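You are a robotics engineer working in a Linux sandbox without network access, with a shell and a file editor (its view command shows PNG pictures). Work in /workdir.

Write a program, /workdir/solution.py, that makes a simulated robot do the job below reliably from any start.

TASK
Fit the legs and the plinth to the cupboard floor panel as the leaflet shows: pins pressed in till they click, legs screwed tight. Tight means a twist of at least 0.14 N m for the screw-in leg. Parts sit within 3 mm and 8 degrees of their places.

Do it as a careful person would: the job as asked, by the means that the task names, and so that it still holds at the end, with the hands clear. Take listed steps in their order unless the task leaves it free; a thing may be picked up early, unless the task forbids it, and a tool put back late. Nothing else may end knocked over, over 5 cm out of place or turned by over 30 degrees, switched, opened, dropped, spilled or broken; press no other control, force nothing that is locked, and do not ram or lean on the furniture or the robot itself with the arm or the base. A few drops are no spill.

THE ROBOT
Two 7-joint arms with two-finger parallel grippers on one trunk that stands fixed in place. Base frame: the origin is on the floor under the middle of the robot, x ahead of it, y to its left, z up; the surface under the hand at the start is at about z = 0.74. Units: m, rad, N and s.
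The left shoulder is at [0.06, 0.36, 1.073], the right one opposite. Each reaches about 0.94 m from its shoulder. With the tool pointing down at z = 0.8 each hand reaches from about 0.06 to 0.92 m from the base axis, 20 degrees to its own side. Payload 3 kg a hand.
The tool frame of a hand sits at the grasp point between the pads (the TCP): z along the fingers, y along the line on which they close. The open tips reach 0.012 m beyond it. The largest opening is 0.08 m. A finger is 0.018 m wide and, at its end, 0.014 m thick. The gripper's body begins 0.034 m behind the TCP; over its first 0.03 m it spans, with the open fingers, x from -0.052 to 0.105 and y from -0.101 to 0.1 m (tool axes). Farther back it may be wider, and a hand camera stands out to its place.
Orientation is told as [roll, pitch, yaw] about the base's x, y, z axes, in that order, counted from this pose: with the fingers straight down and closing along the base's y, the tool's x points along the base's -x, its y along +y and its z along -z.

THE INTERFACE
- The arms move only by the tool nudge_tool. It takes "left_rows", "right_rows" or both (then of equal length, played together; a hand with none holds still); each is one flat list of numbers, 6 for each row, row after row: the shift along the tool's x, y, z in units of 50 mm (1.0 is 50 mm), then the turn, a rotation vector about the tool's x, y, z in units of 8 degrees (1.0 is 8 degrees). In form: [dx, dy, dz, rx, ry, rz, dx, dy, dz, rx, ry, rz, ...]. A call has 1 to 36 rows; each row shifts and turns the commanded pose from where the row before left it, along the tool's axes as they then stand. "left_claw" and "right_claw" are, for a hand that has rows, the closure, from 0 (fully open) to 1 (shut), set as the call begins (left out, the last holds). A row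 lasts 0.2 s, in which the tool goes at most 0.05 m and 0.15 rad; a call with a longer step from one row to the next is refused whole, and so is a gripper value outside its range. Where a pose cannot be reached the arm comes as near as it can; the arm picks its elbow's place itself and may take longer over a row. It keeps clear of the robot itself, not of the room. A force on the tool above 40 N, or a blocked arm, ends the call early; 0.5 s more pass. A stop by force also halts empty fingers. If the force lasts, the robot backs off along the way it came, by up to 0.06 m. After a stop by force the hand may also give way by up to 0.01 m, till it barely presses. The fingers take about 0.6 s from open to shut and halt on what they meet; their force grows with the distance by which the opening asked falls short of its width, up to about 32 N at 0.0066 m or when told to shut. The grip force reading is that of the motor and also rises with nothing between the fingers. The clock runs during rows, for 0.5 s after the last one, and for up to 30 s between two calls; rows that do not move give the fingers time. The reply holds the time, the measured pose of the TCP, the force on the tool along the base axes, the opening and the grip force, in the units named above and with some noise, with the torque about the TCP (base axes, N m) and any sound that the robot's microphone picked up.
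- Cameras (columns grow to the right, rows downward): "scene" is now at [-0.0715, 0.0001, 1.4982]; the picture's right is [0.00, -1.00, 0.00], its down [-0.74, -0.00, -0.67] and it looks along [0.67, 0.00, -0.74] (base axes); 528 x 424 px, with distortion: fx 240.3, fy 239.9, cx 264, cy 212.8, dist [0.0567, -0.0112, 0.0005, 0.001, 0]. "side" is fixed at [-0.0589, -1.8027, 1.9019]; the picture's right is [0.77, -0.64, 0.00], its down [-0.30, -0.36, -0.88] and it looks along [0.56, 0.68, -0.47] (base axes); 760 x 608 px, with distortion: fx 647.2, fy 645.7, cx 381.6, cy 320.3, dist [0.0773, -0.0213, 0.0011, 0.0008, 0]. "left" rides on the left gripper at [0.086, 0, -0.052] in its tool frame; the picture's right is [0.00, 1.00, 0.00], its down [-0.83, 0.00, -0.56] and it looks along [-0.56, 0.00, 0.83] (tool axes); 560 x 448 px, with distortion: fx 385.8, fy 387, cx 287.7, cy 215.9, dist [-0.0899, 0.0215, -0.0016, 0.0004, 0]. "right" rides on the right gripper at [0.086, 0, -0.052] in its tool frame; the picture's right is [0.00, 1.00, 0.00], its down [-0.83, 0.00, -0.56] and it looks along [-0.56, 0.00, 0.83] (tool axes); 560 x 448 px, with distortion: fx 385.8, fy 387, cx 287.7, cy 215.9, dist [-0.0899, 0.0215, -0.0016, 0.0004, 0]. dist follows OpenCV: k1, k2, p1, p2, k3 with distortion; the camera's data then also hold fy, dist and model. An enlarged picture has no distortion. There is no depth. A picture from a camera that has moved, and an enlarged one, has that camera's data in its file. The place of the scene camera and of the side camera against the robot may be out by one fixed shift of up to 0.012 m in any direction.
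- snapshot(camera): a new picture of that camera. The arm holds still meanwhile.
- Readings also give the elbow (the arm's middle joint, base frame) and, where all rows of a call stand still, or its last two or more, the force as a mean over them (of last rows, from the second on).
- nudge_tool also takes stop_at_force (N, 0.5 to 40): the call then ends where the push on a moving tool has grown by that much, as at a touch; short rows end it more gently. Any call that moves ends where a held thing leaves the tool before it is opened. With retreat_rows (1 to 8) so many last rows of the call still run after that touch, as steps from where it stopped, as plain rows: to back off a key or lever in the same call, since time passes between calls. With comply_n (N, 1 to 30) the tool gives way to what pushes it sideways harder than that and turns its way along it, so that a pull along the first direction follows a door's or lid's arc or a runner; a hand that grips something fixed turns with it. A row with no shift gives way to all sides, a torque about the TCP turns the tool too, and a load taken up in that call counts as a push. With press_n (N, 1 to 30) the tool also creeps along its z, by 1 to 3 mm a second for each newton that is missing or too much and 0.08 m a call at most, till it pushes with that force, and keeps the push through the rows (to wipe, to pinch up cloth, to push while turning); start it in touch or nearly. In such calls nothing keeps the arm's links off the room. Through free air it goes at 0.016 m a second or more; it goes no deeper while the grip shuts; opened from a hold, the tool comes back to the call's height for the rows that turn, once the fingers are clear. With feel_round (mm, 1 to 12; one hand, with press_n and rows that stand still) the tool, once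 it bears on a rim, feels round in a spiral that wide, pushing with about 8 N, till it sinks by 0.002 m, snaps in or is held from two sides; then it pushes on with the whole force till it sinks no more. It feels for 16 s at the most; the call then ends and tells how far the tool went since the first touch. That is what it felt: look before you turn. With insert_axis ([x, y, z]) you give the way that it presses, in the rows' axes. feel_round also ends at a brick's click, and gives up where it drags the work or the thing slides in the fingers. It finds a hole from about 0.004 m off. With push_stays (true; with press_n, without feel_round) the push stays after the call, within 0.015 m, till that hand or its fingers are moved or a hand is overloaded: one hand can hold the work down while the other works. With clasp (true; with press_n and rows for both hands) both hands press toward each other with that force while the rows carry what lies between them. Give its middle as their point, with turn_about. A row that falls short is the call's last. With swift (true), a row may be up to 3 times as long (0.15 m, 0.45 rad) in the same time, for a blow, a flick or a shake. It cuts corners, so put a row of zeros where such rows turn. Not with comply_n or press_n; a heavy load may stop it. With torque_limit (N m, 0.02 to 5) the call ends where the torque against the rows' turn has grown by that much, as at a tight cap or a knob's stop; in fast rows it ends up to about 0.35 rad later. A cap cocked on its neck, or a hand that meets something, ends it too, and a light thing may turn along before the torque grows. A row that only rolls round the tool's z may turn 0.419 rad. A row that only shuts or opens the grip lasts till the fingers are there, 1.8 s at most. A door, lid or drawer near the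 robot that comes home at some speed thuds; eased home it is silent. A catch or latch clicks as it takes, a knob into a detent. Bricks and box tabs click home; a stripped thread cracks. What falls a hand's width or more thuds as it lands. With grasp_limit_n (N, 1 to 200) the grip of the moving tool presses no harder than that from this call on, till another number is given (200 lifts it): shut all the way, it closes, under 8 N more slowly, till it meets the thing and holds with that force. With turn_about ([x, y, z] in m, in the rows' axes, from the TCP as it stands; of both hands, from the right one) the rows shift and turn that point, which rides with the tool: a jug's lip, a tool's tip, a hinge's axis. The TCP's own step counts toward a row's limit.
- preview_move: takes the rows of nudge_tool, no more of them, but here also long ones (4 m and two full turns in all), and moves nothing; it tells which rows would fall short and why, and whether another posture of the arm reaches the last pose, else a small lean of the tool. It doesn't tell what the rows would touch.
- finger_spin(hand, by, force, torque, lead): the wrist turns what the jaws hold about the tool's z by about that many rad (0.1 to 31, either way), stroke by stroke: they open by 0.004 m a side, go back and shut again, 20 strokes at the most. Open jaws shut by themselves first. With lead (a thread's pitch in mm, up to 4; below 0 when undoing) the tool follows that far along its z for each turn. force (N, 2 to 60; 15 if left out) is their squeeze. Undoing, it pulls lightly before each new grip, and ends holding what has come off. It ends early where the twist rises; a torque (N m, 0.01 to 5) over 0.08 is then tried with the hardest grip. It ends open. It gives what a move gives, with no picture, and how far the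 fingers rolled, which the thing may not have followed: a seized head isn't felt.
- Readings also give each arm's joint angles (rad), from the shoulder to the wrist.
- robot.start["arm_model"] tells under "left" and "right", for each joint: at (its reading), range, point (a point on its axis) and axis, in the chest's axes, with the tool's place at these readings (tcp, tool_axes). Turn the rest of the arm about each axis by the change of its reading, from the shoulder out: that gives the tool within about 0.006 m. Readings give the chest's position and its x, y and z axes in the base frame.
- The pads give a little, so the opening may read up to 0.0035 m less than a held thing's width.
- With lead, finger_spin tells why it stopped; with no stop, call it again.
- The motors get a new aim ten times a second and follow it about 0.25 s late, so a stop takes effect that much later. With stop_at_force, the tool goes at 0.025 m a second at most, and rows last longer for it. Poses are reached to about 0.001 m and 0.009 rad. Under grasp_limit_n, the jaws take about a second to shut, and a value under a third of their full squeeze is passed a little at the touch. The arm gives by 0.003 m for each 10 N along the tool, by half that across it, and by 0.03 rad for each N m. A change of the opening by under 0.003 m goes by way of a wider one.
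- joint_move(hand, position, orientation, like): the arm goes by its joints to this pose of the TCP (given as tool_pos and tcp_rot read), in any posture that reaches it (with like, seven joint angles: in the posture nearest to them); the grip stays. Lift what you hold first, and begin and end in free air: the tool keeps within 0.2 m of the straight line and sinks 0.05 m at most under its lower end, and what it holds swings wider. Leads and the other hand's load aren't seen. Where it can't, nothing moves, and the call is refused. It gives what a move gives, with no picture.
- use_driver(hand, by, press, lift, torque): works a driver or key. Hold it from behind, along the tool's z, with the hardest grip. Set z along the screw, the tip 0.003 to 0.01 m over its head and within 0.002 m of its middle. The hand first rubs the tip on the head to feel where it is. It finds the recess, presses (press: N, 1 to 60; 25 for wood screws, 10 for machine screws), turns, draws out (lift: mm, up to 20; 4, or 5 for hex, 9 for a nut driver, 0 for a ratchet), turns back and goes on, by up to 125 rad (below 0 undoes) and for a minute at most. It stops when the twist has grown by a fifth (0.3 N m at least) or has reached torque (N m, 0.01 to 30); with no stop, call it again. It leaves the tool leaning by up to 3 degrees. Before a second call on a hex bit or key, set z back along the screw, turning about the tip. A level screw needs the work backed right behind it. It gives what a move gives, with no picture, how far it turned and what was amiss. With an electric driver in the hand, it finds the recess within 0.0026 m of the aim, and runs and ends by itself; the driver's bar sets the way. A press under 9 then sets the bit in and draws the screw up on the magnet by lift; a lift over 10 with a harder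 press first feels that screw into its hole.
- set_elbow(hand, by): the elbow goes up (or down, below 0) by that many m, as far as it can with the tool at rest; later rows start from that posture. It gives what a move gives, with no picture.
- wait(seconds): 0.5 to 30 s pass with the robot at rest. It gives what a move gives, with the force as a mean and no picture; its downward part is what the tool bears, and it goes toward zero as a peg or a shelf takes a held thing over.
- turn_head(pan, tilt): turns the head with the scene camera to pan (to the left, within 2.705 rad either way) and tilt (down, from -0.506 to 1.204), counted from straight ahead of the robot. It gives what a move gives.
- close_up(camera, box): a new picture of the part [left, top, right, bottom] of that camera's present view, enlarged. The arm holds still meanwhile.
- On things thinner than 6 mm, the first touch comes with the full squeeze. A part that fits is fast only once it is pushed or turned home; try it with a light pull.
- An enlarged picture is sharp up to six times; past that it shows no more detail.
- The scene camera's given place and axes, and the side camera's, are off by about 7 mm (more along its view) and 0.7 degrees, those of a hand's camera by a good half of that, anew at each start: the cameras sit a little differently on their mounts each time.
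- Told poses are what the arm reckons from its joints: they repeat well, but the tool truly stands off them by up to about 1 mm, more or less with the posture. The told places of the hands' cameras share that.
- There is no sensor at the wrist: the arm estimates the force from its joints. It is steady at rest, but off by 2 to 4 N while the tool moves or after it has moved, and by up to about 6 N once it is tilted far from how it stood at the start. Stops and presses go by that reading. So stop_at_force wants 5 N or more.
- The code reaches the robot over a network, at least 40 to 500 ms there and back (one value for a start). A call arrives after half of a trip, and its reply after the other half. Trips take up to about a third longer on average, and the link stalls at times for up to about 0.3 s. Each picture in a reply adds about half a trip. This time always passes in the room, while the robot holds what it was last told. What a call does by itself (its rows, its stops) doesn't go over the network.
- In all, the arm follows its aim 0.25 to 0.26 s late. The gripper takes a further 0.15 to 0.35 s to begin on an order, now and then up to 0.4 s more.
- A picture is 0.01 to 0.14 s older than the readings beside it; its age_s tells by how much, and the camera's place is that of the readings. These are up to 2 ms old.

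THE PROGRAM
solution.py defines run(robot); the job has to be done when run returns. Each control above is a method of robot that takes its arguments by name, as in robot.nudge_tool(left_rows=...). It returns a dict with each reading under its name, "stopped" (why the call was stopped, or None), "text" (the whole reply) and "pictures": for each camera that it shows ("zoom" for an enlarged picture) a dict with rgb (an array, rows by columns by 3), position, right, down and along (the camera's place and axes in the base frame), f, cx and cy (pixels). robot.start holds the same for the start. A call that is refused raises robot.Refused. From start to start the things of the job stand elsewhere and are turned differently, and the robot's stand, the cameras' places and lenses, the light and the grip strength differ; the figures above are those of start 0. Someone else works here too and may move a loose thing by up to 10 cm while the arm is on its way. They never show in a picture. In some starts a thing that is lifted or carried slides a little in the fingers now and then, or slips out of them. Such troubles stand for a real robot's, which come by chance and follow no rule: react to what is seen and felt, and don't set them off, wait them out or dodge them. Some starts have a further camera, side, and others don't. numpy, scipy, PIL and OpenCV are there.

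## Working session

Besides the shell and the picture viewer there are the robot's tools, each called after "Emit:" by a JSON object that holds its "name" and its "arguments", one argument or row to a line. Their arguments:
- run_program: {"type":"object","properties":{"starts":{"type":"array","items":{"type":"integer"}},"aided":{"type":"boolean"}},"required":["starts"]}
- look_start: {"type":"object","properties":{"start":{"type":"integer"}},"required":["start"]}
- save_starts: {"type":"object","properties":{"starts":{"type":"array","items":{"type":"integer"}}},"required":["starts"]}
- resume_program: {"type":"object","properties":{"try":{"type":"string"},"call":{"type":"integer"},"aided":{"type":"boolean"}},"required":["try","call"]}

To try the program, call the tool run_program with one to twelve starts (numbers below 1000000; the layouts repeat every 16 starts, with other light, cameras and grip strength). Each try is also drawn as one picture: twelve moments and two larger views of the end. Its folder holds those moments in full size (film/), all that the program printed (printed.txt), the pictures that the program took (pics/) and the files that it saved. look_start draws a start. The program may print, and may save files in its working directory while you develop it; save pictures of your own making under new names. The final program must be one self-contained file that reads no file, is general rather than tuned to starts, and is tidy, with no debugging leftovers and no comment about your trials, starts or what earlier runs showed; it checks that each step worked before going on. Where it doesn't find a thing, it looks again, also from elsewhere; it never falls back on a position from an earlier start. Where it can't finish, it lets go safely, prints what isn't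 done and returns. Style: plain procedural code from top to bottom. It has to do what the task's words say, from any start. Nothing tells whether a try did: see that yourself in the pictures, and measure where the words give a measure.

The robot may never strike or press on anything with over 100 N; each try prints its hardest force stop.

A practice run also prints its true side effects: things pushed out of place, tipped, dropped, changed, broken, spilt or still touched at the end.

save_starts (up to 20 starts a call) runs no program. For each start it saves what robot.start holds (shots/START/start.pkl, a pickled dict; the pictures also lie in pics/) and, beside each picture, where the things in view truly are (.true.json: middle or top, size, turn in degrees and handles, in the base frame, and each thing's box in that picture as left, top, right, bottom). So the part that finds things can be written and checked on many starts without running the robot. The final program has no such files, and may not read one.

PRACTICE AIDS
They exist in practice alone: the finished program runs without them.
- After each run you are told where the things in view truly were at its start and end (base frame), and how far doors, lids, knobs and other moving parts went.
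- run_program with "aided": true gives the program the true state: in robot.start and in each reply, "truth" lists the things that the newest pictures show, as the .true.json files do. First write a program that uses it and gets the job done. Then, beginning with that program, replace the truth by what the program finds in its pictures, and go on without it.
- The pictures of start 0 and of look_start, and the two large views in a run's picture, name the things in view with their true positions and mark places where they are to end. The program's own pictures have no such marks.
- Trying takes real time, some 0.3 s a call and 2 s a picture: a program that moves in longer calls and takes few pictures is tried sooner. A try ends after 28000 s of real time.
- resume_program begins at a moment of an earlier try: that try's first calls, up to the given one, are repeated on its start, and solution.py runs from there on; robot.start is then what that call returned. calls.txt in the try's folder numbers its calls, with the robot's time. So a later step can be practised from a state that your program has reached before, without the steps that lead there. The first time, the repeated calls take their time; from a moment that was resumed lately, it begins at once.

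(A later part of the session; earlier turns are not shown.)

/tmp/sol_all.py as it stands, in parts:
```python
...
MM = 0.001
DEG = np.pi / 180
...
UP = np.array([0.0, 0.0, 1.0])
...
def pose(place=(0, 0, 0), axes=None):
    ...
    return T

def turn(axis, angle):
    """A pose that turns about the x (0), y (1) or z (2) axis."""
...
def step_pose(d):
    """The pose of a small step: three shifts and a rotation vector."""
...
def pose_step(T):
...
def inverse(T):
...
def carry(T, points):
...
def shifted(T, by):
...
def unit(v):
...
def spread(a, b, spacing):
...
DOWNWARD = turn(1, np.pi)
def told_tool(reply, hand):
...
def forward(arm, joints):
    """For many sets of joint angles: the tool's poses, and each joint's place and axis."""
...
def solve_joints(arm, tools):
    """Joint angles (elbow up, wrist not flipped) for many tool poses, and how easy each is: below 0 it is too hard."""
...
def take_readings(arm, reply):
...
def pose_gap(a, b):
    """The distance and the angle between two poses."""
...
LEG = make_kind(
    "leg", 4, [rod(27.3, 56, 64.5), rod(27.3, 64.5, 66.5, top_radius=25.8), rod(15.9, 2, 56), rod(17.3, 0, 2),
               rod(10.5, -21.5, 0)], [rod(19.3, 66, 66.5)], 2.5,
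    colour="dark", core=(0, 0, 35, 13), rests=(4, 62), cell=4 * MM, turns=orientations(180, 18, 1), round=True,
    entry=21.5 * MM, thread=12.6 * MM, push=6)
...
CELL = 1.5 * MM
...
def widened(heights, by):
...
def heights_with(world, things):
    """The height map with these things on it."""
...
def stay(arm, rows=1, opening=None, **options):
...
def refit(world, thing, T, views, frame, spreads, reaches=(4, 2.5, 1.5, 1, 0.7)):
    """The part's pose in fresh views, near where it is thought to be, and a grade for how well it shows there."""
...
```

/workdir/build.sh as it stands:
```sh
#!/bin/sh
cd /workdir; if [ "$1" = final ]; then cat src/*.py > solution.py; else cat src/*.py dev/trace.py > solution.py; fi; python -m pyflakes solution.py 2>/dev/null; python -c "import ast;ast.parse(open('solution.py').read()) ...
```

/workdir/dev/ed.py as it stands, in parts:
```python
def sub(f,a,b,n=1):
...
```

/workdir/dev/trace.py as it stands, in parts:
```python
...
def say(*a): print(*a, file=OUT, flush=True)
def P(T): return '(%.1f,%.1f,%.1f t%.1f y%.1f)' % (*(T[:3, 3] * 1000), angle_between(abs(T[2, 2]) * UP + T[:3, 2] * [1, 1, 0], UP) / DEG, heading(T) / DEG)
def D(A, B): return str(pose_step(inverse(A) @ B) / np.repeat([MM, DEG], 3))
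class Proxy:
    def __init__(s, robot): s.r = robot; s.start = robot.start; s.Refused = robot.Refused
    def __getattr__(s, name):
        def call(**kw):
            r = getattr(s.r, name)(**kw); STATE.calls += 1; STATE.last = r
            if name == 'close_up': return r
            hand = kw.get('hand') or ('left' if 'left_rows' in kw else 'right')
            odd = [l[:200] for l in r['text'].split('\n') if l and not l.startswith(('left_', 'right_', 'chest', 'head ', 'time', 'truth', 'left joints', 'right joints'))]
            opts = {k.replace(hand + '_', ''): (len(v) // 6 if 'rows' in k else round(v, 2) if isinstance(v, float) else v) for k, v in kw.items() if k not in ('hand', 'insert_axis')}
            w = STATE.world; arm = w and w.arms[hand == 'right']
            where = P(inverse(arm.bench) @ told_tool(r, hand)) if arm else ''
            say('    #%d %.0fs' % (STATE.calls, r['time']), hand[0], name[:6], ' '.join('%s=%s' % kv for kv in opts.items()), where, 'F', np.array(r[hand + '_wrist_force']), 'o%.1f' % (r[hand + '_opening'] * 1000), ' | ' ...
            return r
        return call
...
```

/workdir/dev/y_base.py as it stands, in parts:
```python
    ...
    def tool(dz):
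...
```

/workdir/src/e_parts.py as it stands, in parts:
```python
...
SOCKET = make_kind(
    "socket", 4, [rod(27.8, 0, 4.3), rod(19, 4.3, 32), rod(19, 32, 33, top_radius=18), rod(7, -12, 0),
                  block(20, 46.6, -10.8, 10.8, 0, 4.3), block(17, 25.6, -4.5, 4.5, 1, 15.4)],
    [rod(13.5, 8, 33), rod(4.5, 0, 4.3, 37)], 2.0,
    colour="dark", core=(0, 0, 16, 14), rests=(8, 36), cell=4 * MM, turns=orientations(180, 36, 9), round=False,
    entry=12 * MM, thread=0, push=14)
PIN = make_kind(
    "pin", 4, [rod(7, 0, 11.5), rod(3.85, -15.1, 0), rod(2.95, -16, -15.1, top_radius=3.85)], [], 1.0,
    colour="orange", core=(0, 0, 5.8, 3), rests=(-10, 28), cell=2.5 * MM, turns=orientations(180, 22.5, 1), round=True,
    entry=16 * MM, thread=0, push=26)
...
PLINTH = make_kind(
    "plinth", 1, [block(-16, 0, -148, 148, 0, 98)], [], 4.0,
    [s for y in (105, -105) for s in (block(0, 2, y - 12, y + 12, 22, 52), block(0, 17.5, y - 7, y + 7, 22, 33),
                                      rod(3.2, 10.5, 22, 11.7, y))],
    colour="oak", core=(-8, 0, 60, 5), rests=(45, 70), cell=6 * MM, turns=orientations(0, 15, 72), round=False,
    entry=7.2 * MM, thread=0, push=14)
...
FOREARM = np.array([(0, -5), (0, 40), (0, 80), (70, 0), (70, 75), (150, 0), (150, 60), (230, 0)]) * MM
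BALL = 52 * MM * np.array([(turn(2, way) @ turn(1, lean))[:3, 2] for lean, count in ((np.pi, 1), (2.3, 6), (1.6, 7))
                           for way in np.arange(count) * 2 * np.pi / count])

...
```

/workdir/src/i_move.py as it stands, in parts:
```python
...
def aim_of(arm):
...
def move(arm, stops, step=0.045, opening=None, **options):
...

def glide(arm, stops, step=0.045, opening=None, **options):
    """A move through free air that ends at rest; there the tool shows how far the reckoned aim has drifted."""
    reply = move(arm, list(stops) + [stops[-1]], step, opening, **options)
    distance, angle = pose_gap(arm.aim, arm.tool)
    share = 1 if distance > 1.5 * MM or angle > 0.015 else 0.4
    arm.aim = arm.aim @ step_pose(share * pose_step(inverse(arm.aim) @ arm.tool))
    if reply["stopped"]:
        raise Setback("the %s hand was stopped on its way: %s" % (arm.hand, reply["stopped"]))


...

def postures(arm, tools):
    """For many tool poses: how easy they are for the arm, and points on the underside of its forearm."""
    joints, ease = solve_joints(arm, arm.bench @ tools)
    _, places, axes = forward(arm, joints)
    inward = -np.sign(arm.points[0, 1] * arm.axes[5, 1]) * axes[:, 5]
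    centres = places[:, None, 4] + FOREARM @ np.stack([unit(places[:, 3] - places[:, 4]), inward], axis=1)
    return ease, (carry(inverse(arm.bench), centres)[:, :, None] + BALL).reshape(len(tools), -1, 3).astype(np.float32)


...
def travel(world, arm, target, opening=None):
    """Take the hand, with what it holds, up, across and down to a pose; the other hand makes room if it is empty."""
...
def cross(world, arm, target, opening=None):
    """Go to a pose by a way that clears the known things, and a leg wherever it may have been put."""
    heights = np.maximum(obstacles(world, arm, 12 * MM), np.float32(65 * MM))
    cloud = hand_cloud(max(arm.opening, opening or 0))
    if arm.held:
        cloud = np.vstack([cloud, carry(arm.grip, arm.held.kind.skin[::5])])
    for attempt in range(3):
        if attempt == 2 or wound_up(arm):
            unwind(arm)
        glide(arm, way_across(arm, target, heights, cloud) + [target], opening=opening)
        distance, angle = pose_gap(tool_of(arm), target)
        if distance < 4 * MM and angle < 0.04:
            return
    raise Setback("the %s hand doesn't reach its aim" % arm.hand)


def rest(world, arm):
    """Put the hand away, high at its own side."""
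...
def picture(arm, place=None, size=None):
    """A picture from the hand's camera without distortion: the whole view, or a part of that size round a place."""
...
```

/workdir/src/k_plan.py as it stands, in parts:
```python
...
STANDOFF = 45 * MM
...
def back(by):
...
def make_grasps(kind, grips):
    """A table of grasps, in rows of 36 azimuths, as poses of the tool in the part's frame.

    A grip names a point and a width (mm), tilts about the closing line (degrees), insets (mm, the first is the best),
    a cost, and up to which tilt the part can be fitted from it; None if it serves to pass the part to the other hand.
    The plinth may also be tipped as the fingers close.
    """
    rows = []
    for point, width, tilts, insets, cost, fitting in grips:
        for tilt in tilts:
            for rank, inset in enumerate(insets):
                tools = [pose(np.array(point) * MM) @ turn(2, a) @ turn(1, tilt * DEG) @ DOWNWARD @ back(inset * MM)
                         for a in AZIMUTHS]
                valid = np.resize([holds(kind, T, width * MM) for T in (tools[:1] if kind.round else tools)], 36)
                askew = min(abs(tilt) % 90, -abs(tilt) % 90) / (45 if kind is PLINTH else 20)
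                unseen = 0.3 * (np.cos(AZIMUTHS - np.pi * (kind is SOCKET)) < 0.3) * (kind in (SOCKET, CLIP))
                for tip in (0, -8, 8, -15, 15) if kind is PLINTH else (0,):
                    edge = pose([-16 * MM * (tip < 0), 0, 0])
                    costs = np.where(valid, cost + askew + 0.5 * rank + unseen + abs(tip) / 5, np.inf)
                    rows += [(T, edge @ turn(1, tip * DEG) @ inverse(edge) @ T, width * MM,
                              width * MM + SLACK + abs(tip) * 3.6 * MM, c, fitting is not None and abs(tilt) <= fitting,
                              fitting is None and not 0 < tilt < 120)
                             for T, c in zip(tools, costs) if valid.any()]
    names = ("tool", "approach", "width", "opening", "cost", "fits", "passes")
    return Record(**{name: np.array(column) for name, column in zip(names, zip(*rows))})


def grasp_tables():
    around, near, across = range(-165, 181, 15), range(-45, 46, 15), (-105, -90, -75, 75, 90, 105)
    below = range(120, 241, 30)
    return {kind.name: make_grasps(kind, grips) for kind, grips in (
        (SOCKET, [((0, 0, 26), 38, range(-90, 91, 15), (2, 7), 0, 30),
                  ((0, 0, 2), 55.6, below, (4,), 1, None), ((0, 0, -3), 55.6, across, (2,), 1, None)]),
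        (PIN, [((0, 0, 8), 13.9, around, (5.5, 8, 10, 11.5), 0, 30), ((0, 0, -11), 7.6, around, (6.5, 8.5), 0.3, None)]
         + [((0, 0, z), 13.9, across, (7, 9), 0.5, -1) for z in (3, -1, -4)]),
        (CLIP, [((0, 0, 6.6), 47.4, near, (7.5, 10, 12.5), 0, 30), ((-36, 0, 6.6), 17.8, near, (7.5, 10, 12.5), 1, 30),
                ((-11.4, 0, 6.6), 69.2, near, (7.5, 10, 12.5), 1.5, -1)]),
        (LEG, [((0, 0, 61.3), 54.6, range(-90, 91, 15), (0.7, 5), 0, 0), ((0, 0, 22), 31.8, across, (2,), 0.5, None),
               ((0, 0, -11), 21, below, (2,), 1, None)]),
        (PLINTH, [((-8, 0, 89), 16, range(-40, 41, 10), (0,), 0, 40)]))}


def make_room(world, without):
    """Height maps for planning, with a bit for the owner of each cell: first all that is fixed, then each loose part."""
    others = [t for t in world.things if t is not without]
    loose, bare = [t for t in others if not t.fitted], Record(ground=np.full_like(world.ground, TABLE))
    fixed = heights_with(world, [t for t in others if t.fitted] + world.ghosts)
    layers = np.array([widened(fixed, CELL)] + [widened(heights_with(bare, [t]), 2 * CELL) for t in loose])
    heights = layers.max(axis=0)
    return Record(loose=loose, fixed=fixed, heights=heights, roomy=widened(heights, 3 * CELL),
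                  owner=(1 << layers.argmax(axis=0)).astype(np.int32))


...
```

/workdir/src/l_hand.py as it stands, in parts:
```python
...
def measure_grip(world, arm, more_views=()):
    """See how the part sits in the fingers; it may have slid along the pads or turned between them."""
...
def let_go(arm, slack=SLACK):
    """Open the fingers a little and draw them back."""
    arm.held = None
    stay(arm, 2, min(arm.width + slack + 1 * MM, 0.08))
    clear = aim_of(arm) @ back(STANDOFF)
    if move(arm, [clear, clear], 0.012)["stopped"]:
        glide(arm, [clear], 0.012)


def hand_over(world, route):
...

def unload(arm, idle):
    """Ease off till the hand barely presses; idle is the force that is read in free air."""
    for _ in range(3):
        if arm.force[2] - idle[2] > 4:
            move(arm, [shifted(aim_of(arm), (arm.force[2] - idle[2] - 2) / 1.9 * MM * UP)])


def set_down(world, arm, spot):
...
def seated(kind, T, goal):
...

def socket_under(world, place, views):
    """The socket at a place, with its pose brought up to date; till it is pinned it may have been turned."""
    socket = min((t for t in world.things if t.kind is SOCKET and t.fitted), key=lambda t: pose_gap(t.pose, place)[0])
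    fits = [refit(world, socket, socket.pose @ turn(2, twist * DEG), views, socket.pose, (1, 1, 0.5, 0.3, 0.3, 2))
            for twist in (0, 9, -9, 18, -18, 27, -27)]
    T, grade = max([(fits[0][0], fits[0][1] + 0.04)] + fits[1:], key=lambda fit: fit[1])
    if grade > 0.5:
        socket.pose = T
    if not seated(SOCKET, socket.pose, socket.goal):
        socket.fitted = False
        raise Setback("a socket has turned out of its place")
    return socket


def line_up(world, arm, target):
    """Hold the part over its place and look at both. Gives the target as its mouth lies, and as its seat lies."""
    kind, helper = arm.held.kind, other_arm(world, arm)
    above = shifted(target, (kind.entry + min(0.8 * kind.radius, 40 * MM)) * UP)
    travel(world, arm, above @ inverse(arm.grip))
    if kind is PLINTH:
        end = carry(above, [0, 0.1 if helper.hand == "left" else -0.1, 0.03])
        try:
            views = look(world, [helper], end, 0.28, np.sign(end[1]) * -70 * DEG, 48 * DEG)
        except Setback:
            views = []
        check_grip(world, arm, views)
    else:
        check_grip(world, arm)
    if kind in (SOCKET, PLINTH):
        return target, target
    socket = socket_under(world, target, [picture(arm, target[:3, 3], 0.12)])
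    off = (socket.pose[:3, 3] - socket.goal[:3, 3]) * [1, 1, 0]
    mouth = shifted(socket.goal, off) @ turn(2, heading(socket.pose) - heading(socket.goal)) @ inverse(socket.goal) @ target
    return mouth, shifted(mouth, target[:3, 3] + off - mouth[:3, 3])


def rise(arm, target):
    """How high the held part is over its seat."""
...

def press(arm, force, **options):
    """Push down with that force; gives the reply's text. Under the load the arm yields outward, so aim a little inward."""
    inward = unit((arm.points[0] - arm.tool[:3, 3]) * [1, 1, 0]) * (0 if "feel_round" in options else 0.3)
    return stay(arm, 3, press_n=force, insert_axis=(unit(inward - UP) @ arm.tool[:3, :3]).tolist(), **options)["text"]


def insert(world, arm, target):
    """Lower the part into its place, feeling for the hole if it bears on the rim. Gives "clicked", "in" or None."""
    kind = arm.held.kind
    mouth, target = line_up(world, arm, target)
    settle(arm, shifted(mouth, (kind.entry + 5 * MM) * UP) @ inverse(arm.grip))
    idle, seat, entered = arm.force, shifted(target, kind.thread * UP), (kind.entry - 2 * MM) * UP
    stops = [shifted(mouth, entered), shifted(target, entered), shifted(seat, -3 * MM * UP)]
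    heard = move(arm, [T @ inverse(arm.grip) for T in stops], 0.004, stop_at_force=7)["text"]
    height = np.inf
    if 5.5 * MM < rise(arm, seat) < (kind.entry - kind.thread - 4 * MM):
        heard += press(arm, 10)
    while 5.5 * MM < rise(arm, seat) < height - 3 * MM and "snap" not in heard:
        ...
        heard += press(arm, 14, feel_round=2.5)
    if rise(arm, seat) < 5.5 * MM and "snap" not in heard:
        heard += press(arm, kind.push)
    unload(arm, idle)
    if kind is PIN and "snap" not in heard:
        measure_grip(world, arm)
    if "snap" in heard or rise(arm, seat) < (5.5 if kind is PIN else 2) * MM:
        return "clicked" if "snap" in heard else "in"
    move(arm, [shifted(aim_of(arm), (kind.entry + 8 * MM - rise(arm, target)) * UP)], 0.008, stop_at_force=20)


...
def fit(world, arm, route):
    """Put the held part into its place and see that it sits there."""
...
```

```bash
cd /workdir && cat dev/ed.py && python - <<'E'
import sys; sys.path.insert(0,'dev')
from ed import sub
sub('src/i_move.py','''def glide(arm, stops, step=0.045, opening=None, **options):
    """A move through free air that ends at rest; there the tool shows how far the reckoned aim has drifted."""
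    reply = move(arm, list(stops) + [stops[-1]], step, opening, **options)
    distance, angle = pose_gap(arm.aim, arm.tool)
    share = 1 if distance > 1.5 * MM or angle > 0.015 else 0.4
    arm.aim = arm.aim @ step_pose(share * pose_step(inverse(arm.aim) @ arm.tool))
''','''def correct_aim(arm):
    """At rest and without a load, the tool shows how far the reckoned aim has drifted."""
    distance, angle = pose_gap(arm.aim, arm.tool)
    share = 1 if distance > 1.5 * MM or angle > 0.015 else 0.4
    arm.aim = arm.aim @ step_pose(share * pose_step(inverse(arm.aim) @ arm.tool))


def glide(arm, stops, step=0.045, opening=None, **options):
    """A move through free air that ends at rest."""
    reply = move(arm, list(stops) + [stops[-1]], step, opening, **options)
    correct_aim(arm)
''')
sub('src/i_move.py','''def postures(arm, tools):
    """For many tool poses: how easy they are for the arm, and points on the underside of its forearm."""
    joints, ease = solve_joints(arm, arm.bench @ tools)
    _, places, axes = forward(arm, joints)
''','''def forearms(arm, joints):
    """For many sets of joint angles: points on the underside of the forearm."""
    _, places, axes = forward(arm, joints)
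''')
sub('src/i_move.py','''    return ease, (carry(inverse(arm.bench), centres)[:, :, None] + BALL).reshape(len(tools), -1, 3).astype(np.float32)
''','''    return (carry(inverse(arm.bench), centres)[:, :, None] + BALL).reshape(len(joints), -1, 3).astype(np.float32)


def postures(arm, tools):
    """For many tool poses: how easy they are for the arm, and where its forearm is."""
    joints, ease = solve_joints(arm, arm.bench @ tools)
    return ease, forearms(arm, joints)
''')
sub('src/i_move.py','''    for attempt in range(3):
        if attempt == 2''','''    correct_aim(arm)
    for attempt in range(3):
        if attempt == 2''')
sub('src/e_parts.py','''BALL = 52 * MM * np.array([(turn(2, way) @ turn(1, lean))[:3, 2] for lean, count in ((np.pi, 1), (2.3, 6), (1.6, 7))
                           for way in np.arange(count) * 2 * np.pi / count])''','''BALL = 52 * MM * np.array([(turn(2, way) @ turn(1, lean))[:3, 2] for lean, count in ((2.85, 4), (2.35, 10), (1.7, 12))
                           for way in spread(0, 2 * np.pi, 2 * np.pi / count)])''')
sub('src/l_hand.py','''    if move(arm, [clear, clear], 0.012)["stopped"]:
        glide(arm, [clear], 0.012)
''','''    if move(arm, [clear, clear], 0.012)["stopped"]:
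        glide(arm, [clear], 0.012)
    correct_aim(arm)
''')
sub('src/l_hand.py','''            move(arm, [shifted(aim_of(arm), (arm.force[2] - idle[2] - 2) / 1.9 * MM * UP)])
''','''            move(arm, [shifted(aim_of(arm), (arm.force[2] - idle[2] - 2) / 1.9 * MM * UP)])
    correct_aim(arm)
''')
sub('src/l_hand.py','''def socket_under(world, place, views):
    """The socket at a place, with its pose brought up to date; till it is pinned it may have been turned."""
    socket = min((t for t in world.things if t.kind is SOCKET and t.fitted), key=lambda t: pose_gap(t.pose, place)[0])
    fits = [refit(world, socket, socket.pose @ turn(2, twist * DEG), views, socket.pose, (1, 1, 0.5, 0.3, 0.3, 2))
            for twist in (0, 9, -9, 18, -18, 27, -27)]
    T, grade = max([(fits[0][0], fits[0][1] + 0.04)] + fits[1:], key=lambda fit: fit[1])
    if grade > 0.5:
        socket.pose = T
    if not seated(SOCKET, socket.pose, socket.goal):
''','''def socket_under(world, place, views, pinned):
    """The socket at a place, with its pose brought up to date; till it is pinned it may have been turned."""
    socket = min((t for t in world.things if t.kind is SOCKET and t.fitted), key=lambda t: pose_gap(t.pose, place)[0])
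    starts = [socket.goal] if pinned else [socket.pose @ turn(2, twist * DEG) for twist in (0, 9, -9, 18, -18, 27, -27)]
    fits = [refit(world, socket, T, views, T, (1, 1, 0.5, 0.3, 0.3, 0.1 if pinned else 2)) for T in starts]
    T, grade = max([(fits[0][0], fits[0][1] + 0.04)] + fits[1:], key=lambda fit: fit[1])
    socket.pose = T if grade > 0.5 else starts[0]
    if not pinned and not seated(SOCKET, socket.pose, socket.goal):
''')
sub('src/l_hand.py','''[picture(arm, target[:3, 3], 0.12)])''','''[picture(arm, target[:3, 3], 0.12)], kind is not PIN)''')
sub('src/l_hand.py','''    if rise(arm, seat) < 5.5 * MM and "snap" not in heard:
        heard += press(arm, kind.push)
    unload(arm, idle)
    if kind is PIN and "snap" not in heard:
        measure_grip(world, arm)
    if "snap" in heard or rise(arm, seat) < (5.5 if kind is PIN else 2) * MM:
''','''    if rise(arm, seat) < 5.5 * MM or "snap" in heard:
        heard += press(arm, kind.push)
    height = rise(arm, seat)
    unload(arm, idle)
    if kind is PIN and "snap" not in heard and measure_grip(world, arm):
        height = rise(arm, seat)
    if "snap" in heard or height < (5.5 if kind is PIN else 2) * MM:
''')
sub('src/k_plan.py','''    layers = np.array([widened(fixed, CELL)] + [widened(heights_with(bare, [t]), 2 * CELL) for t in loose])
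''','''    margins = [(10 if t.kind is PLINTH else 2) * CELL for t in loose]
    layers = np.array([widened(fixed, CELL)] + [widened(heights_with(bare, [t]), m) for t, m in zip(loose, margins)])
''')
sub('dev/trace.py',"""np.array(r[hand + '_joint angles']) if name != 'nudge_tool' and name != 'wait' or 'reach' in r['text'] else '')""",
"""JT(arm, r, hand) if arm and (name != 'nudge_tool' and name != 'wait' or 'reach' in r['text'] or told_tool(r, hand)[2, 2] > -0.9) else '')""")
sub('dev/trace.py',"class Proxy:","""def JT(arm, r, hand):
    q = np.array(r[hand + '_joint angles']); u = solve_joints(arm, told_tool(r, hand)[None])[0][0]; f = forearms(arm, np.array([q, u]))
    return 'J%s low %.0f/%.0f' % (np.array2string(q, precision=2), *(f[..., 2].min(axis=1) * 1000))
class Proxy:""")
E
./build.sh; ls dev/extra.py dev/resume.txt; echo /workdir/runs/021_start26/dbg/state298.pkl > dev/resume.txt
cat > dev/extra.py <<'E'
arm=world.arms[1]
thing=[t for t in world.things if t.kind is PIN and not t.fitted][0]
T=pose([.2494,-.0685,.0121])@turn(1,-45*DEG)@turn(2,np.pi)@DOWNWARD
say(P(T))
travel(world,arm,shifted(T@back(STANDOFF),0.07*UP),0.021)
glide(arm,[T@back(STANDOFF)],0.02)
glide(arm,[T@back(0.02)],0.01)
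picture(arm); arm.robot.snapshot(camera='scene')
take_readings(arm,arm.robot.set_elbow(hand='right',by=0.1))
take_readings(arm,arm.robot.set_elbow(hand='right',by=-0.02))
take_readings(arm,arm.robot.set_elbow(hand='right',by=0.1))
for d in (0.015,0.01,0.005,0.002):
    move(arm,[T@back(d)],0.005,stop_at_force=9)
glide(arm,[T@back(STANDOFF)],0.02)
E
head -3 runs/021_start26/calls.txt
```

```text
def sub(f,a,b,n=1):
    f='/workdir/'+f;s=open(f).read();assert a in s,(f,a);assert n!=1 or s.count(a)==1,('many',f,a);open(f,'w').write(s.replace(a,b))
2073 solution.py
dev/resume.txt
1 12.7 s nudge_tool
2 17.5 s nudge_tool
3 17.5 s close_upls: cannot access 'dev/extra.py': No such file or directory
```

Emit:
{"name": "resume_program", "arguments": {
  "try": "021_start26",
  "call": 298
}}

```text
start 26: the program ran to its end; ended at 679 s after 6 calls; force stops 0; side effects: none; picture: runs/022_start26/film.png
truly, at the start (base frame, m): leg socket middle [0.469, 0.146, 0.767], turned -8.0 degrees; leg socket middle [0.467, -0.041, 0.762], turned -13.0 degrees; leg socket middle [0.633, 0.284, 0.767], turned -93.0 degrees; leg socket middle [0.578, 0.139, 0.769], turned 100.0 degrees; grey ring clip middle [0.767, 0.27, 0.747], turned 104.0 degrees; grey ring clip middle [0.798, 0.195, 0.747], turned 93.0 degrees; short oak plinth middle [0.797, -0.02, 0.789], turned -90.0 degrees; orange locking pin middle [0.619, -0.384, 0.754], turned -121.0 degrees; orange locking pin middle [0.746, -0.366, 0.754], turned 142.0 degrees; orange locking pin middle [0.825, -0.237, 0.754], turned -159.0 degrees; screw-in leg middle [0.511, -0.189, 0.784], turned -134.0 degrees; screw-in leg middle [0.674, -0.335, 0.784], turned -175.0 degrees; screw-in leg middle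 [0.6, -0.238, 0.789], turned -90.0 degrees; screw-in leg middle [0.697, -0.189, 0.784], turned 97.0 degrees; repair wax middle [0.51, -0.45, 0.751], turned -82.0 degrees; peg carton middle [0.59, -0.45, 0.753], turned -95.0 degrees
truly, at the end (base frame, m): leg socket middle [0.589, -0.125, 0.769], turned -89.0 degrees; leg socket middle [0.693, -0.125, 0.769], turned 90.0 degrees; leg socket middle [0.694, 0.085, 0.77], turned 90.0 degrees; leg socket middle [0.589, 0.085, 0.769], turned -91.0 degrees; grey ring clip middle [0.767, 0.27, 0.747], turned 104.0 degrees; grey ring clip middle [0.798, 0.195, 0.747], turned 93.0 degrees; short oak plinth middle [0.581, 0.24, 0.805], turned 30.0 degrees; orange locking pin middle [0.666, -0.125, 0.762], turned -25.0 degrees; orange locking pin middle [0.617, 0.085, 0.761], turned -66.0 degrees; orange locking pin middle [0.896, -0.089, 0.754], turned 97.0 degrees; orange locking pin middle [0.666, 0.085, 0.761], turned -133.0 degrees; screw-in leg middle [0.511, -0.189, 0.784], turned -134.0 degrees; screw-in leg middle [0.674, -0.335, 0.784], turned -175.0 degrees; screw-in leg middle [0.6, -0.238, 0.789], turned -90.0 degrees; screw-in leg middle [0.481, -0.017, 0.784], turned 5.0 degrees; cupboard base leaflet middle [1.062, 0.106, 0.873], turned -101.0 degrees
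CRASH
```

```bash
cd /workdir; cat runs/022_start26/log.txt | cut -c1-300
```

```text
(249.4,-68.5,12.1 t45.0 y-0.0)
    #299 668s l nudge_ rows=26 (-291.7,440.8,289.5 t0.5 y179.8) F [-0.8  0.2  1.6] o23.9  
    #300 676s r nudge_ rows=33 claw=0.74 (217.6,-68.2,114.0 t44.8 y-0.2) F [0.8 0.8 0. ] o20.8  J[ 0.28  0.99  0.02  1.26 -1.05  0.25 -1.91] low 137/137
    #301 678s r nudge_ rows=6 (218.1,-68.0,44.2 t45.1 y-0.1) F [-0.2  1.1  0. ] o20.8  J[ 0.32  1.15 -0.06  1.15 -1.09  0.19 -1.8 ] low 71/71
    #302 679s r nudge_ rows=5 (235.6,-68.4,25.9 t45.1 y0.4) F [-0.2  1.3  0. ] o20.8  J[ 0.28  1.27  0.    0.99 -1.03  0.23 -1.92] low 48/47
CRASH Traceback (most recent call last):
  File "solution.py", line 2067, in run
    if os.path.exists('/workdir/dev/extra.py'): exec(open('/workdir/dev/extra.py').read(), globals(), dict(world=world))
                                                ~~~~^^^^^^^^^^^^^^^^^^^^^^^^^^^^^^^^^^^^^^^^^^^^^^^^^^^^^^^^^^^^^^^^^^^^
  File "<string>", line 8, in <module>
  File "solution.py", line 1999, in call
    where = P(inverse(arm.bench) @ told_tool(r, hand)) if arm else ''
                                   ~~~~~~~~~^^^^^^^^^
  File "solution.py", line 226, in told_tool
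    axes = Rotation.from_euler("xyz", reply[hand + "_tcp_rot"]).as_matrix() @ DOWNWARD[:3, :3]
                                      ~~~~~^^^^^^^^^^^^^^^^^^^
KeyError: 'right_tcp_rot'

END real 484 cpu 12 calls 304
```

```bash
cd /workdir && rm dev/extra.py && python - <<'E'
import sys; sys.path.insert(0,'dev')
from ed import sub
sub('src/k_plan.py','''    around, near, across = range(-165, 181, 15), range(-45, 46, 15), (-105, -90, -75, 75, 90, 105)
    below = range(120, 241, 30)
''','''    near, across = (0, 15, -15, 23, -23, 30, -30, 38, -38, 45, -45), (-105, -90, -75, 75, 90, 105)
    steep, below = near + (60, -60, 75, -75, 90, -90), range(120, 241, 30)
    around = steep + tuple(range(105, 256, 15))
''')
sub('src/k_plan.py','''(SOCKET, [((0, 0, 26), 38, range(-90, 91, 15), (2, 7), 0, 30),''','''(SOCKET, [((0, 0, 26), 38, steep, (2, 7), 0, 30),''')
sub('src/k_plan.py','''(LEG, [((0, 0, 61.3), 54.6, range(-90, 91, 15), (0.7, 5), 0, 0),''','''(LEG, [((0, 0, 61.3), 54.6, steep, (0.7, 5), 0, 0),''')
sub('src/k_plan.py','''fitting is None and not 0 < tilt < 120)''','''fitting is None and not 0 < tilt < 120)''')
E
grep -n "passes" src/*.py | cut -c1-160; cd dev; export OMP_NUM_THREADS=1 OPENBLAS_NUM_THREADS=1; (python t_far.py 021_start26/dbg/state298 pin | tail -n +3 | cut -c1-150) & python t_far.py 021_start28/dbg/state364 clip | tail -n +3 | cut -c1-150; wait
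```

```text
src/k_plan.py:48:    names = ("tool", "approach", "width", "opening", "cost", "fits", "passes")
src/k_plan.py:283:    for k, n in cheapest(np.where(grasps.passes, picks, np.inf), 6, 2):
src/k_plan.py:300:        m = np.where(grasps.passes, grasps.cost + 5 * (start @ grasps.tool)[:, 2, 2], np.inf).argmin()
left lean 23 az -28 head 152 w18 ease 0.07 clear 108 1.0 ['plinth'] 0.0 [] [ 0.12  1.36 -0.01  0.79  0.25  0.64 -0.54]
left lean 38 az -8 head -8 w47 ease -0.02 clear 38 1.0 ['plinth'] 0.0 [] [ 0.16  1.48 -0.02  0.7   0.03  0.3  -3.14]
left lean 38 az -18 head -18 w47 ease -0.06 clear 62 1.0 ['plinth'] 0.0 [] [ 0.14  1.49  0.02  0.66  0.27  0.34 -3.54]
left lean 38 az 2 head 2 w47 ease -0.06 clear 23 1.0 ['plinth'] 0.0 [] [ 0.18  1.5  -0.07  0.66 -0.22  0.34 -2.73]
right lean 38 az 10 head 10 w14 ease 0.17 clear 25 0.0 [] 0.0 [] [ 0.27  1.35  0.05  0.89 -0.42  0.26 -2.68]
right lean 45 az 0 head -0 w14 ease 0.15 clear -0 0.0 [] 0.0 [] [ 0.3   1.36 -0.02  0.87 -0.9   0.25 -2.04]
right lean 38 az 0 head -0 w14 ease 0.11 clear 23 0.0 [] 0.0 [] [ 0.29  1.36  0.04  0.83 -0.64  0.37 -2.33]
right lean 45 az 10 head 10 w14 ease 0.11 clear -11 0.0 [] inf [] [ 0.3   1.39 -0.04  0.87 -0.52  0.11 -2.51]
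right lean 60 az -10 head -10 w14 ease 0.11 clear 7 1.0 [] inf ['leg'] [ 0.32  1.37  0.01  0.83 -1.66  0.44 -1.22]
right lean 45 az -10 head -10 w14 ease 0.09 clear 7 1.0 [] 0.0 [] [ 0.31  1.37  0.03  0.81 -1.01  0.43 -1.83]
right lean 60 az 0 head -0 w14 ease 0.06 clear 32 6.0 [] 1.0 ['leg'] [ 0.3   1.39 -0.05  0.78 -1.75  0.23 -1.19]
right lean 60 az -20 head -20 w14 ease 0.04 clear 2 6.0 [] inf [] [ 0.36  1.41  0.05  0.76 -1.53  0.63 -1.27]
right lean 38 az -10 head -10 w14 ease 0.02 clear 38 6.0 [] 0.0 [] [ 0.31  1.4   0.05  0.74 -0.74  0.51 -2.09]
right lean 30 az 10 head -170 w14 ease 0.01 clear 64 6.0 [] 0.0 [] [ 0.28  1.4   0.09  0.73 -0.28  0.51  0.31]
right lean 30 az 0 head 180 w14 ease -0.07 clear 64 1.0 [] 0.0 [] [ 0.3   1.44  0.08  0.65 -0.41  0.59  0.58]
```

```bash
cd /workdir && sed -i 's/^BALL = 52 \* MM/BALL = 58 * MM/' src/e_parts.py && cd dev; export OMP_NUM_THREADS=1 OPENBLAS_NUM_THREADS=1; python t_far.py 021_start26/dbg/state298 pin | tail -n +3 | cut -c1-150 | head -6;  (python t_plan.py 16 17 18 19 20 21 22 23 > /tmp/p1.txt 2>&1 &  python t_plan.py 24 25 26 27 28 29 30 31 > /tmp/p2.txt 2>&1; wait); cat /tmp/p1.txt /tmp/p2.txt
```

```text
right lean 38 az 10 head 10 w14 ease 0.17 clear 19 0.0 [] 0.0 [] [ 0.27  1.35  0.05  0.89 -0.42  0.26 -2.68]
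right lean 45 az 0 head -0 w14 ease 0.15 clear -7 0.0 [] inf [] [ 0.3   1.36 -0.02  0.87 -0.9   0.25 -2.04]
right lean 38 az 0 head -0 w14 ease 0.11 clear 16 0.0 [] 0.0 [] [ 0.29  1.36  0.04  0.83 -0.64  0.37 -2.33]
right lean 45 az 10 head 10 w14 ease 0.11 clear -16 0.0 [] inf [] [ 0.3   1.39 -0.04  0.87 -0.52  0.11 -2.51]
right lean 60 az -10 head -10 w14 ease 0.11 clear 2 1.0 [] 1.0 ['leg'] [ 0.32  1.37  0.01  0.83 -1.66  0.44 -1.22]
right lean 45 az -10 head -10 w14 ease 0.09 clear 1 1.0 [] 0.0 [] [ 0.31  1.37  0.03  0.81 -1.01  0.43 -1.83]
16 45s leg(-131,-304 t0)R c4.1 lean0 mis0 w54 PARK(139,-339,4 t0); plinth(154,0 t0)L c6.1 lean0 mis0 w16 PARK(-59,259,-1 t0); pin(244,33 t2)L c2.9 lean14 mis14 w13; pin(123,-138 t91)R c10.6 lean0 mis89 w13 PARK(140,-140,-10 t91); pin(140,-140 t91)R c5.3 lean0 mis90 w7 HAND; clip(137,334 t0)L c4.1 lean15 mis14 w47
17 36s leg(40,-166 t1)R c3.8 lean0 mis0 w54 PARK(-160,0,4 t0); pin(65,-103 t25)R c6.3 lean5 mis29 w13 PARK(-20,-40,16 t0); leg(169,-320 t1)R c3.4 lean0 mis0 w54 PARK(99,-340,4 t0); pin(195,-222 t1)R c2.9 lean0 mis0 w13; plinth(154,0 t0)L c5.7 lean19 mis19 w16 PARK(-59,259,-1 t0); pin(204,17 t1)L c5.0 lean22 mis22 w13
18 30s pin(-178,-153 t1)L c5.9 lean22 mis22 w13; plinth(154,0 t0)L c4.4 lean0 mis0 w16 PARK(-59,259,-1 t0)
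19 40s pin(-125,-300 t1)R c2.5 lean0 mis0 w13; pin(91,-175 t1)R c3.7 lean23 mis22 w13; pin(-171,-80 t0)R c10.2 lean59 mis59 w13 PARK(-100,-220,24 t0); plinth(154,0 t0)L c7.6 lean19 mis19 w16 PARK(-59,259,-1 t0); pin(203,-107 t2)R c5.6 lean14 mis14 w13; clip(222,213 t0)L c3.1 lean22 mis22 w47; clip(111,241 t0)L c4.9 lean29 mis29 w47
20 38s pin(-189,-194 t1)R c3.8 lean14 mis14 w13; leg(-131,-304 t0)R c3.9 lean0 mis0 w54 PARK(139,-339,4 t0); plinth(155,0 t0)R c4.6 lean0 mis0 w16 PARK(-59,259,-1 t0); pin(214,61 t1)R c3.3 lean15 mis14 w13; pin(102,-175 t90)R c10.9 lean0 mis89 w13 PARK(140,-160,-10 t90); pin(140,-160 t90)R c9.0 lean0 mis90 w7 HAND
21 34s leg(-69,-167 t40)L c6.9 lean40 mis0 w54 PARK(-80,239,20 t0); pin(12,-191 t1)R c2.7 lean0 mis0 w13; pin(190,-205 t90)R c11.3 lean0 mis89 w13 PARK(80,-200,5 t90); pin(80,-200 t90)R c5.3 lean0 mis90 w7 HAND; plinth(219,21 t0)L c5.1 lean24 mis19 w16
22 36s leg(-45,-169 t75)R c5.9 lean14 mis90 w31 HAND PARK(-120,-259,30 t0); plinth(154,0 t0)L c6.4 lean0 mis0 w16 PARK(-40,240,-1 t0); pin(224,-84 t1)L c4.4 lean22 mis22 w13; plinth(-40,240 t0)L c8.8 lean0 mis0 w16 PARK(199,60,-17 t0)
23 36s socket(-10,367 t15)L c2.5 lean27 mis14 w38; leg(-131,-304 t0)R c3.5 lean0 mis0 w54 PARK(39,-339,4 t0); plinth(154,0 t0)L c5.1 lean0 mis0 w16 PARK(-59,259,-1 t0); pin(224,-50 t4)R c3.8 lean27 mis22 w13; clip(113,245 t0)L c5.7 lean14 mis14 w47 PARK(130,205,-17 t0)
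24 31s pin(38,-159 t1)R c6.2 lean0 mis0 w13 PARK(80,-240,14 t0); pin(80,-240 t0)R c3.7 lean22 mis22 w13; clip(206,277 t1)L c3.9 lean0 mis0 w47 PARK(174,290,-17 t0)
25 44s leg(-150,-147 t0)R c5.3 lean0 mis0 w54 PARK(20,-340,4 t0); leg(-76,-167 t75)L c7.7 lean17 mis59 w54 PARK(60,319,4 t0); pin(-196,-265 t2)R c3.5 lean0 mis0 w13; pin(166,-215 t1)R c7.6 lean23 mis22 w13 PARK(-20,-240,24 t0); plinth(154,0 t0)L c5.4 lean0 mis0 w16 PARK(-40,240,-1 t0)
26 45s leg(56,-169 t1)R c6.1 lean0 mis0 w54 PARK(-140,-260,30 t0); pin(104,-345 t1)R c2.6 lean0 mis0 w13; pin(-22,-363 t2)R c3.7 lean22 mis22 w13; plinth(154,0 t0)L c7.6 lean19 mis19 w16 PARK(-59,259,-1 t0); pin(255,-68 t1)R c8.7 lean38 mis37 w13 PARK(80,-20,16 t0); clip(113,287 t0)L c6.4 lean0 mis0 w17 PARK(60,8,0 t0)
27 30s plinth(186,100 t0)L c4.2 lean0 mis0 w16 PARK(180,-60,-17 t0)
28 48s pin(159,-260 t1)R c3.3 lean15 mis14 w13; leg(-41,-218 t0)R c4.2 lean0 mis0 w54 PARK(80,-239,20 t0); leg(-131,-217 t0)R c6.0 lean0 mis0 w54 PARK(100,-339,4 t0); pin(-98,-175 t93)R c11.6 lean2 mis89 w7 PARK(-160,-140,-9 t93); pin(-160,-140 t93)R c5.9 lean2 mis90 w7 HAND; plinth(154,0 t0)L c6.7 lean21 mis19 w16 PARK(-59,259,-1 t0); clip(246,196 t1)L c7.9 lean22 mis22 w17 PARK(30,25,0 t0); leg(-131,-304 t1)R c4.1 lean0 mis0 w54 PARK(-99,-239,30 t0)
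29 46s pin(68,-161 t2)R c6.0 lean15 mis14 w13; pin(-188,-155 t0)R c6.6 lean22 mis22 w13 PARK(-60,-40,16 t0); plinth(154,0 t0)R c4.6 lean0 mis0 w16 PARK(-40,240,-1 t0); pin(121,-5 t91)R c11.0 lean1 mis89 w13 PARK(80,-40,8 t91); pin(80,-40 t91)L c8.3 lean1 mis90 w7 HAND; clip(258,90 t0)L c7.7 lean22 mis22 w47 PARK(48,20,0 t0)
30 31s socket(62,193 t27)L c2.6 lean13 mis30 w38; pin(-150,-90 t2)L c3.0 lean0 mis0 w13; leg(-41,-218 t0)R c3.8 lean0 mis0 w54 PARK(140,-220,4 t0); pin(-70,-163 t2)R c4.8 lean22 mis22 w13; plinth(154,0 t0)L c7.1 lean0 mis0 w16 PARK(-59,259,-1 t0); pin(209,-80 t1)R c3.5 lean15 mis14 w13; plinth(-59,259 t0)L c8.5 lean0 mis0 w16 PARK(180,80,-17 t0)
31 37s leg(20,-171 t1)R c5.4 lean0 mis0 w54 PARK(79,-339,4 t0); plinth(154,0 t0)L c4.5 lean0 mis0 w16 PARK(-59,259,-1 t0); pin(121,-91 t90)R c16.7 lean0 mis89 w13 PARK(140,-120,-10 t90); pin(140,-120 t90)R c5.3 lean0 mis90 w7 HAND; clip(82,225 t0)L c3.7 lean0 mis0 w47 PARK(120,188,-17 t0)
```

```bash
cd /workdir && python - <<'E'
import sys; sys.path.insert(0,'dev')
from ed import sub
sub('src/l_hand.py','''def unload(arm, idle):
    """Ease off till the hand barely presses; idle is the force that is read in free air."""
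    for _ in range(3):
        if arm.force[2] - idle[2] > 4:
            move(arm, [shifted(aim_of(arm), (arm.force[2] - idle[2] - 2) / 1.9 * MM * UP)])
''','''def unload(arm, idle, way=UP):
    """Ease off till the hand barely presses; idle is the force that is read in free air."""
    for _ in range(3):
        if arm.force[2] - idle[2] > 4:
            move(arm, [shifted(aim_of(arm), (arm.force[2] - idle[2] - 2) / 1.9 * MM * way)])
''')
sub('src/l_hand.py','''def press(arm, force, **options):
    """Push down with that force; gives the reply's text. Under the load the arm yields outward, so aim a little inward."""
    inward = unit((arm.points[0] - arm.tool[:3, 3]) * [1, 1, 0]) * (0 if "feel_round" in options else 0.3)
    return stay(arm, 3, press_n=force, insert_axis=(unit(inward - UP) @ arm.tool[:3, :3]).tolist(), **options)["text"]
''','''def yielding(arm):
    """The way in which the arm gives under a push from below: up, and a little outward."""
    return UP + 0.3 * unit((arm.tool[:3, 3] - arm.points[0]) * [1, 1, 0])


def press(arm, force, **options):
    """Push down with that force; gives the reply's text."""
    way = -UP if "feel_round" in options else -unit(yielding(arm))
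    return stay(arm, 3, press_n=force, insert_axis=(way @ arm.tool[:3, :3]).tolist(), **options)["text"]
''')
sub('src/l_hand.py','''    height = rise(arm, seat)
    unload(arm, idle)
''','''    height = rise(arm, seat)
    unload(arm, idle, yielding(arm))
''')
E
./build.sh
```

```text
2079 solution.py
```

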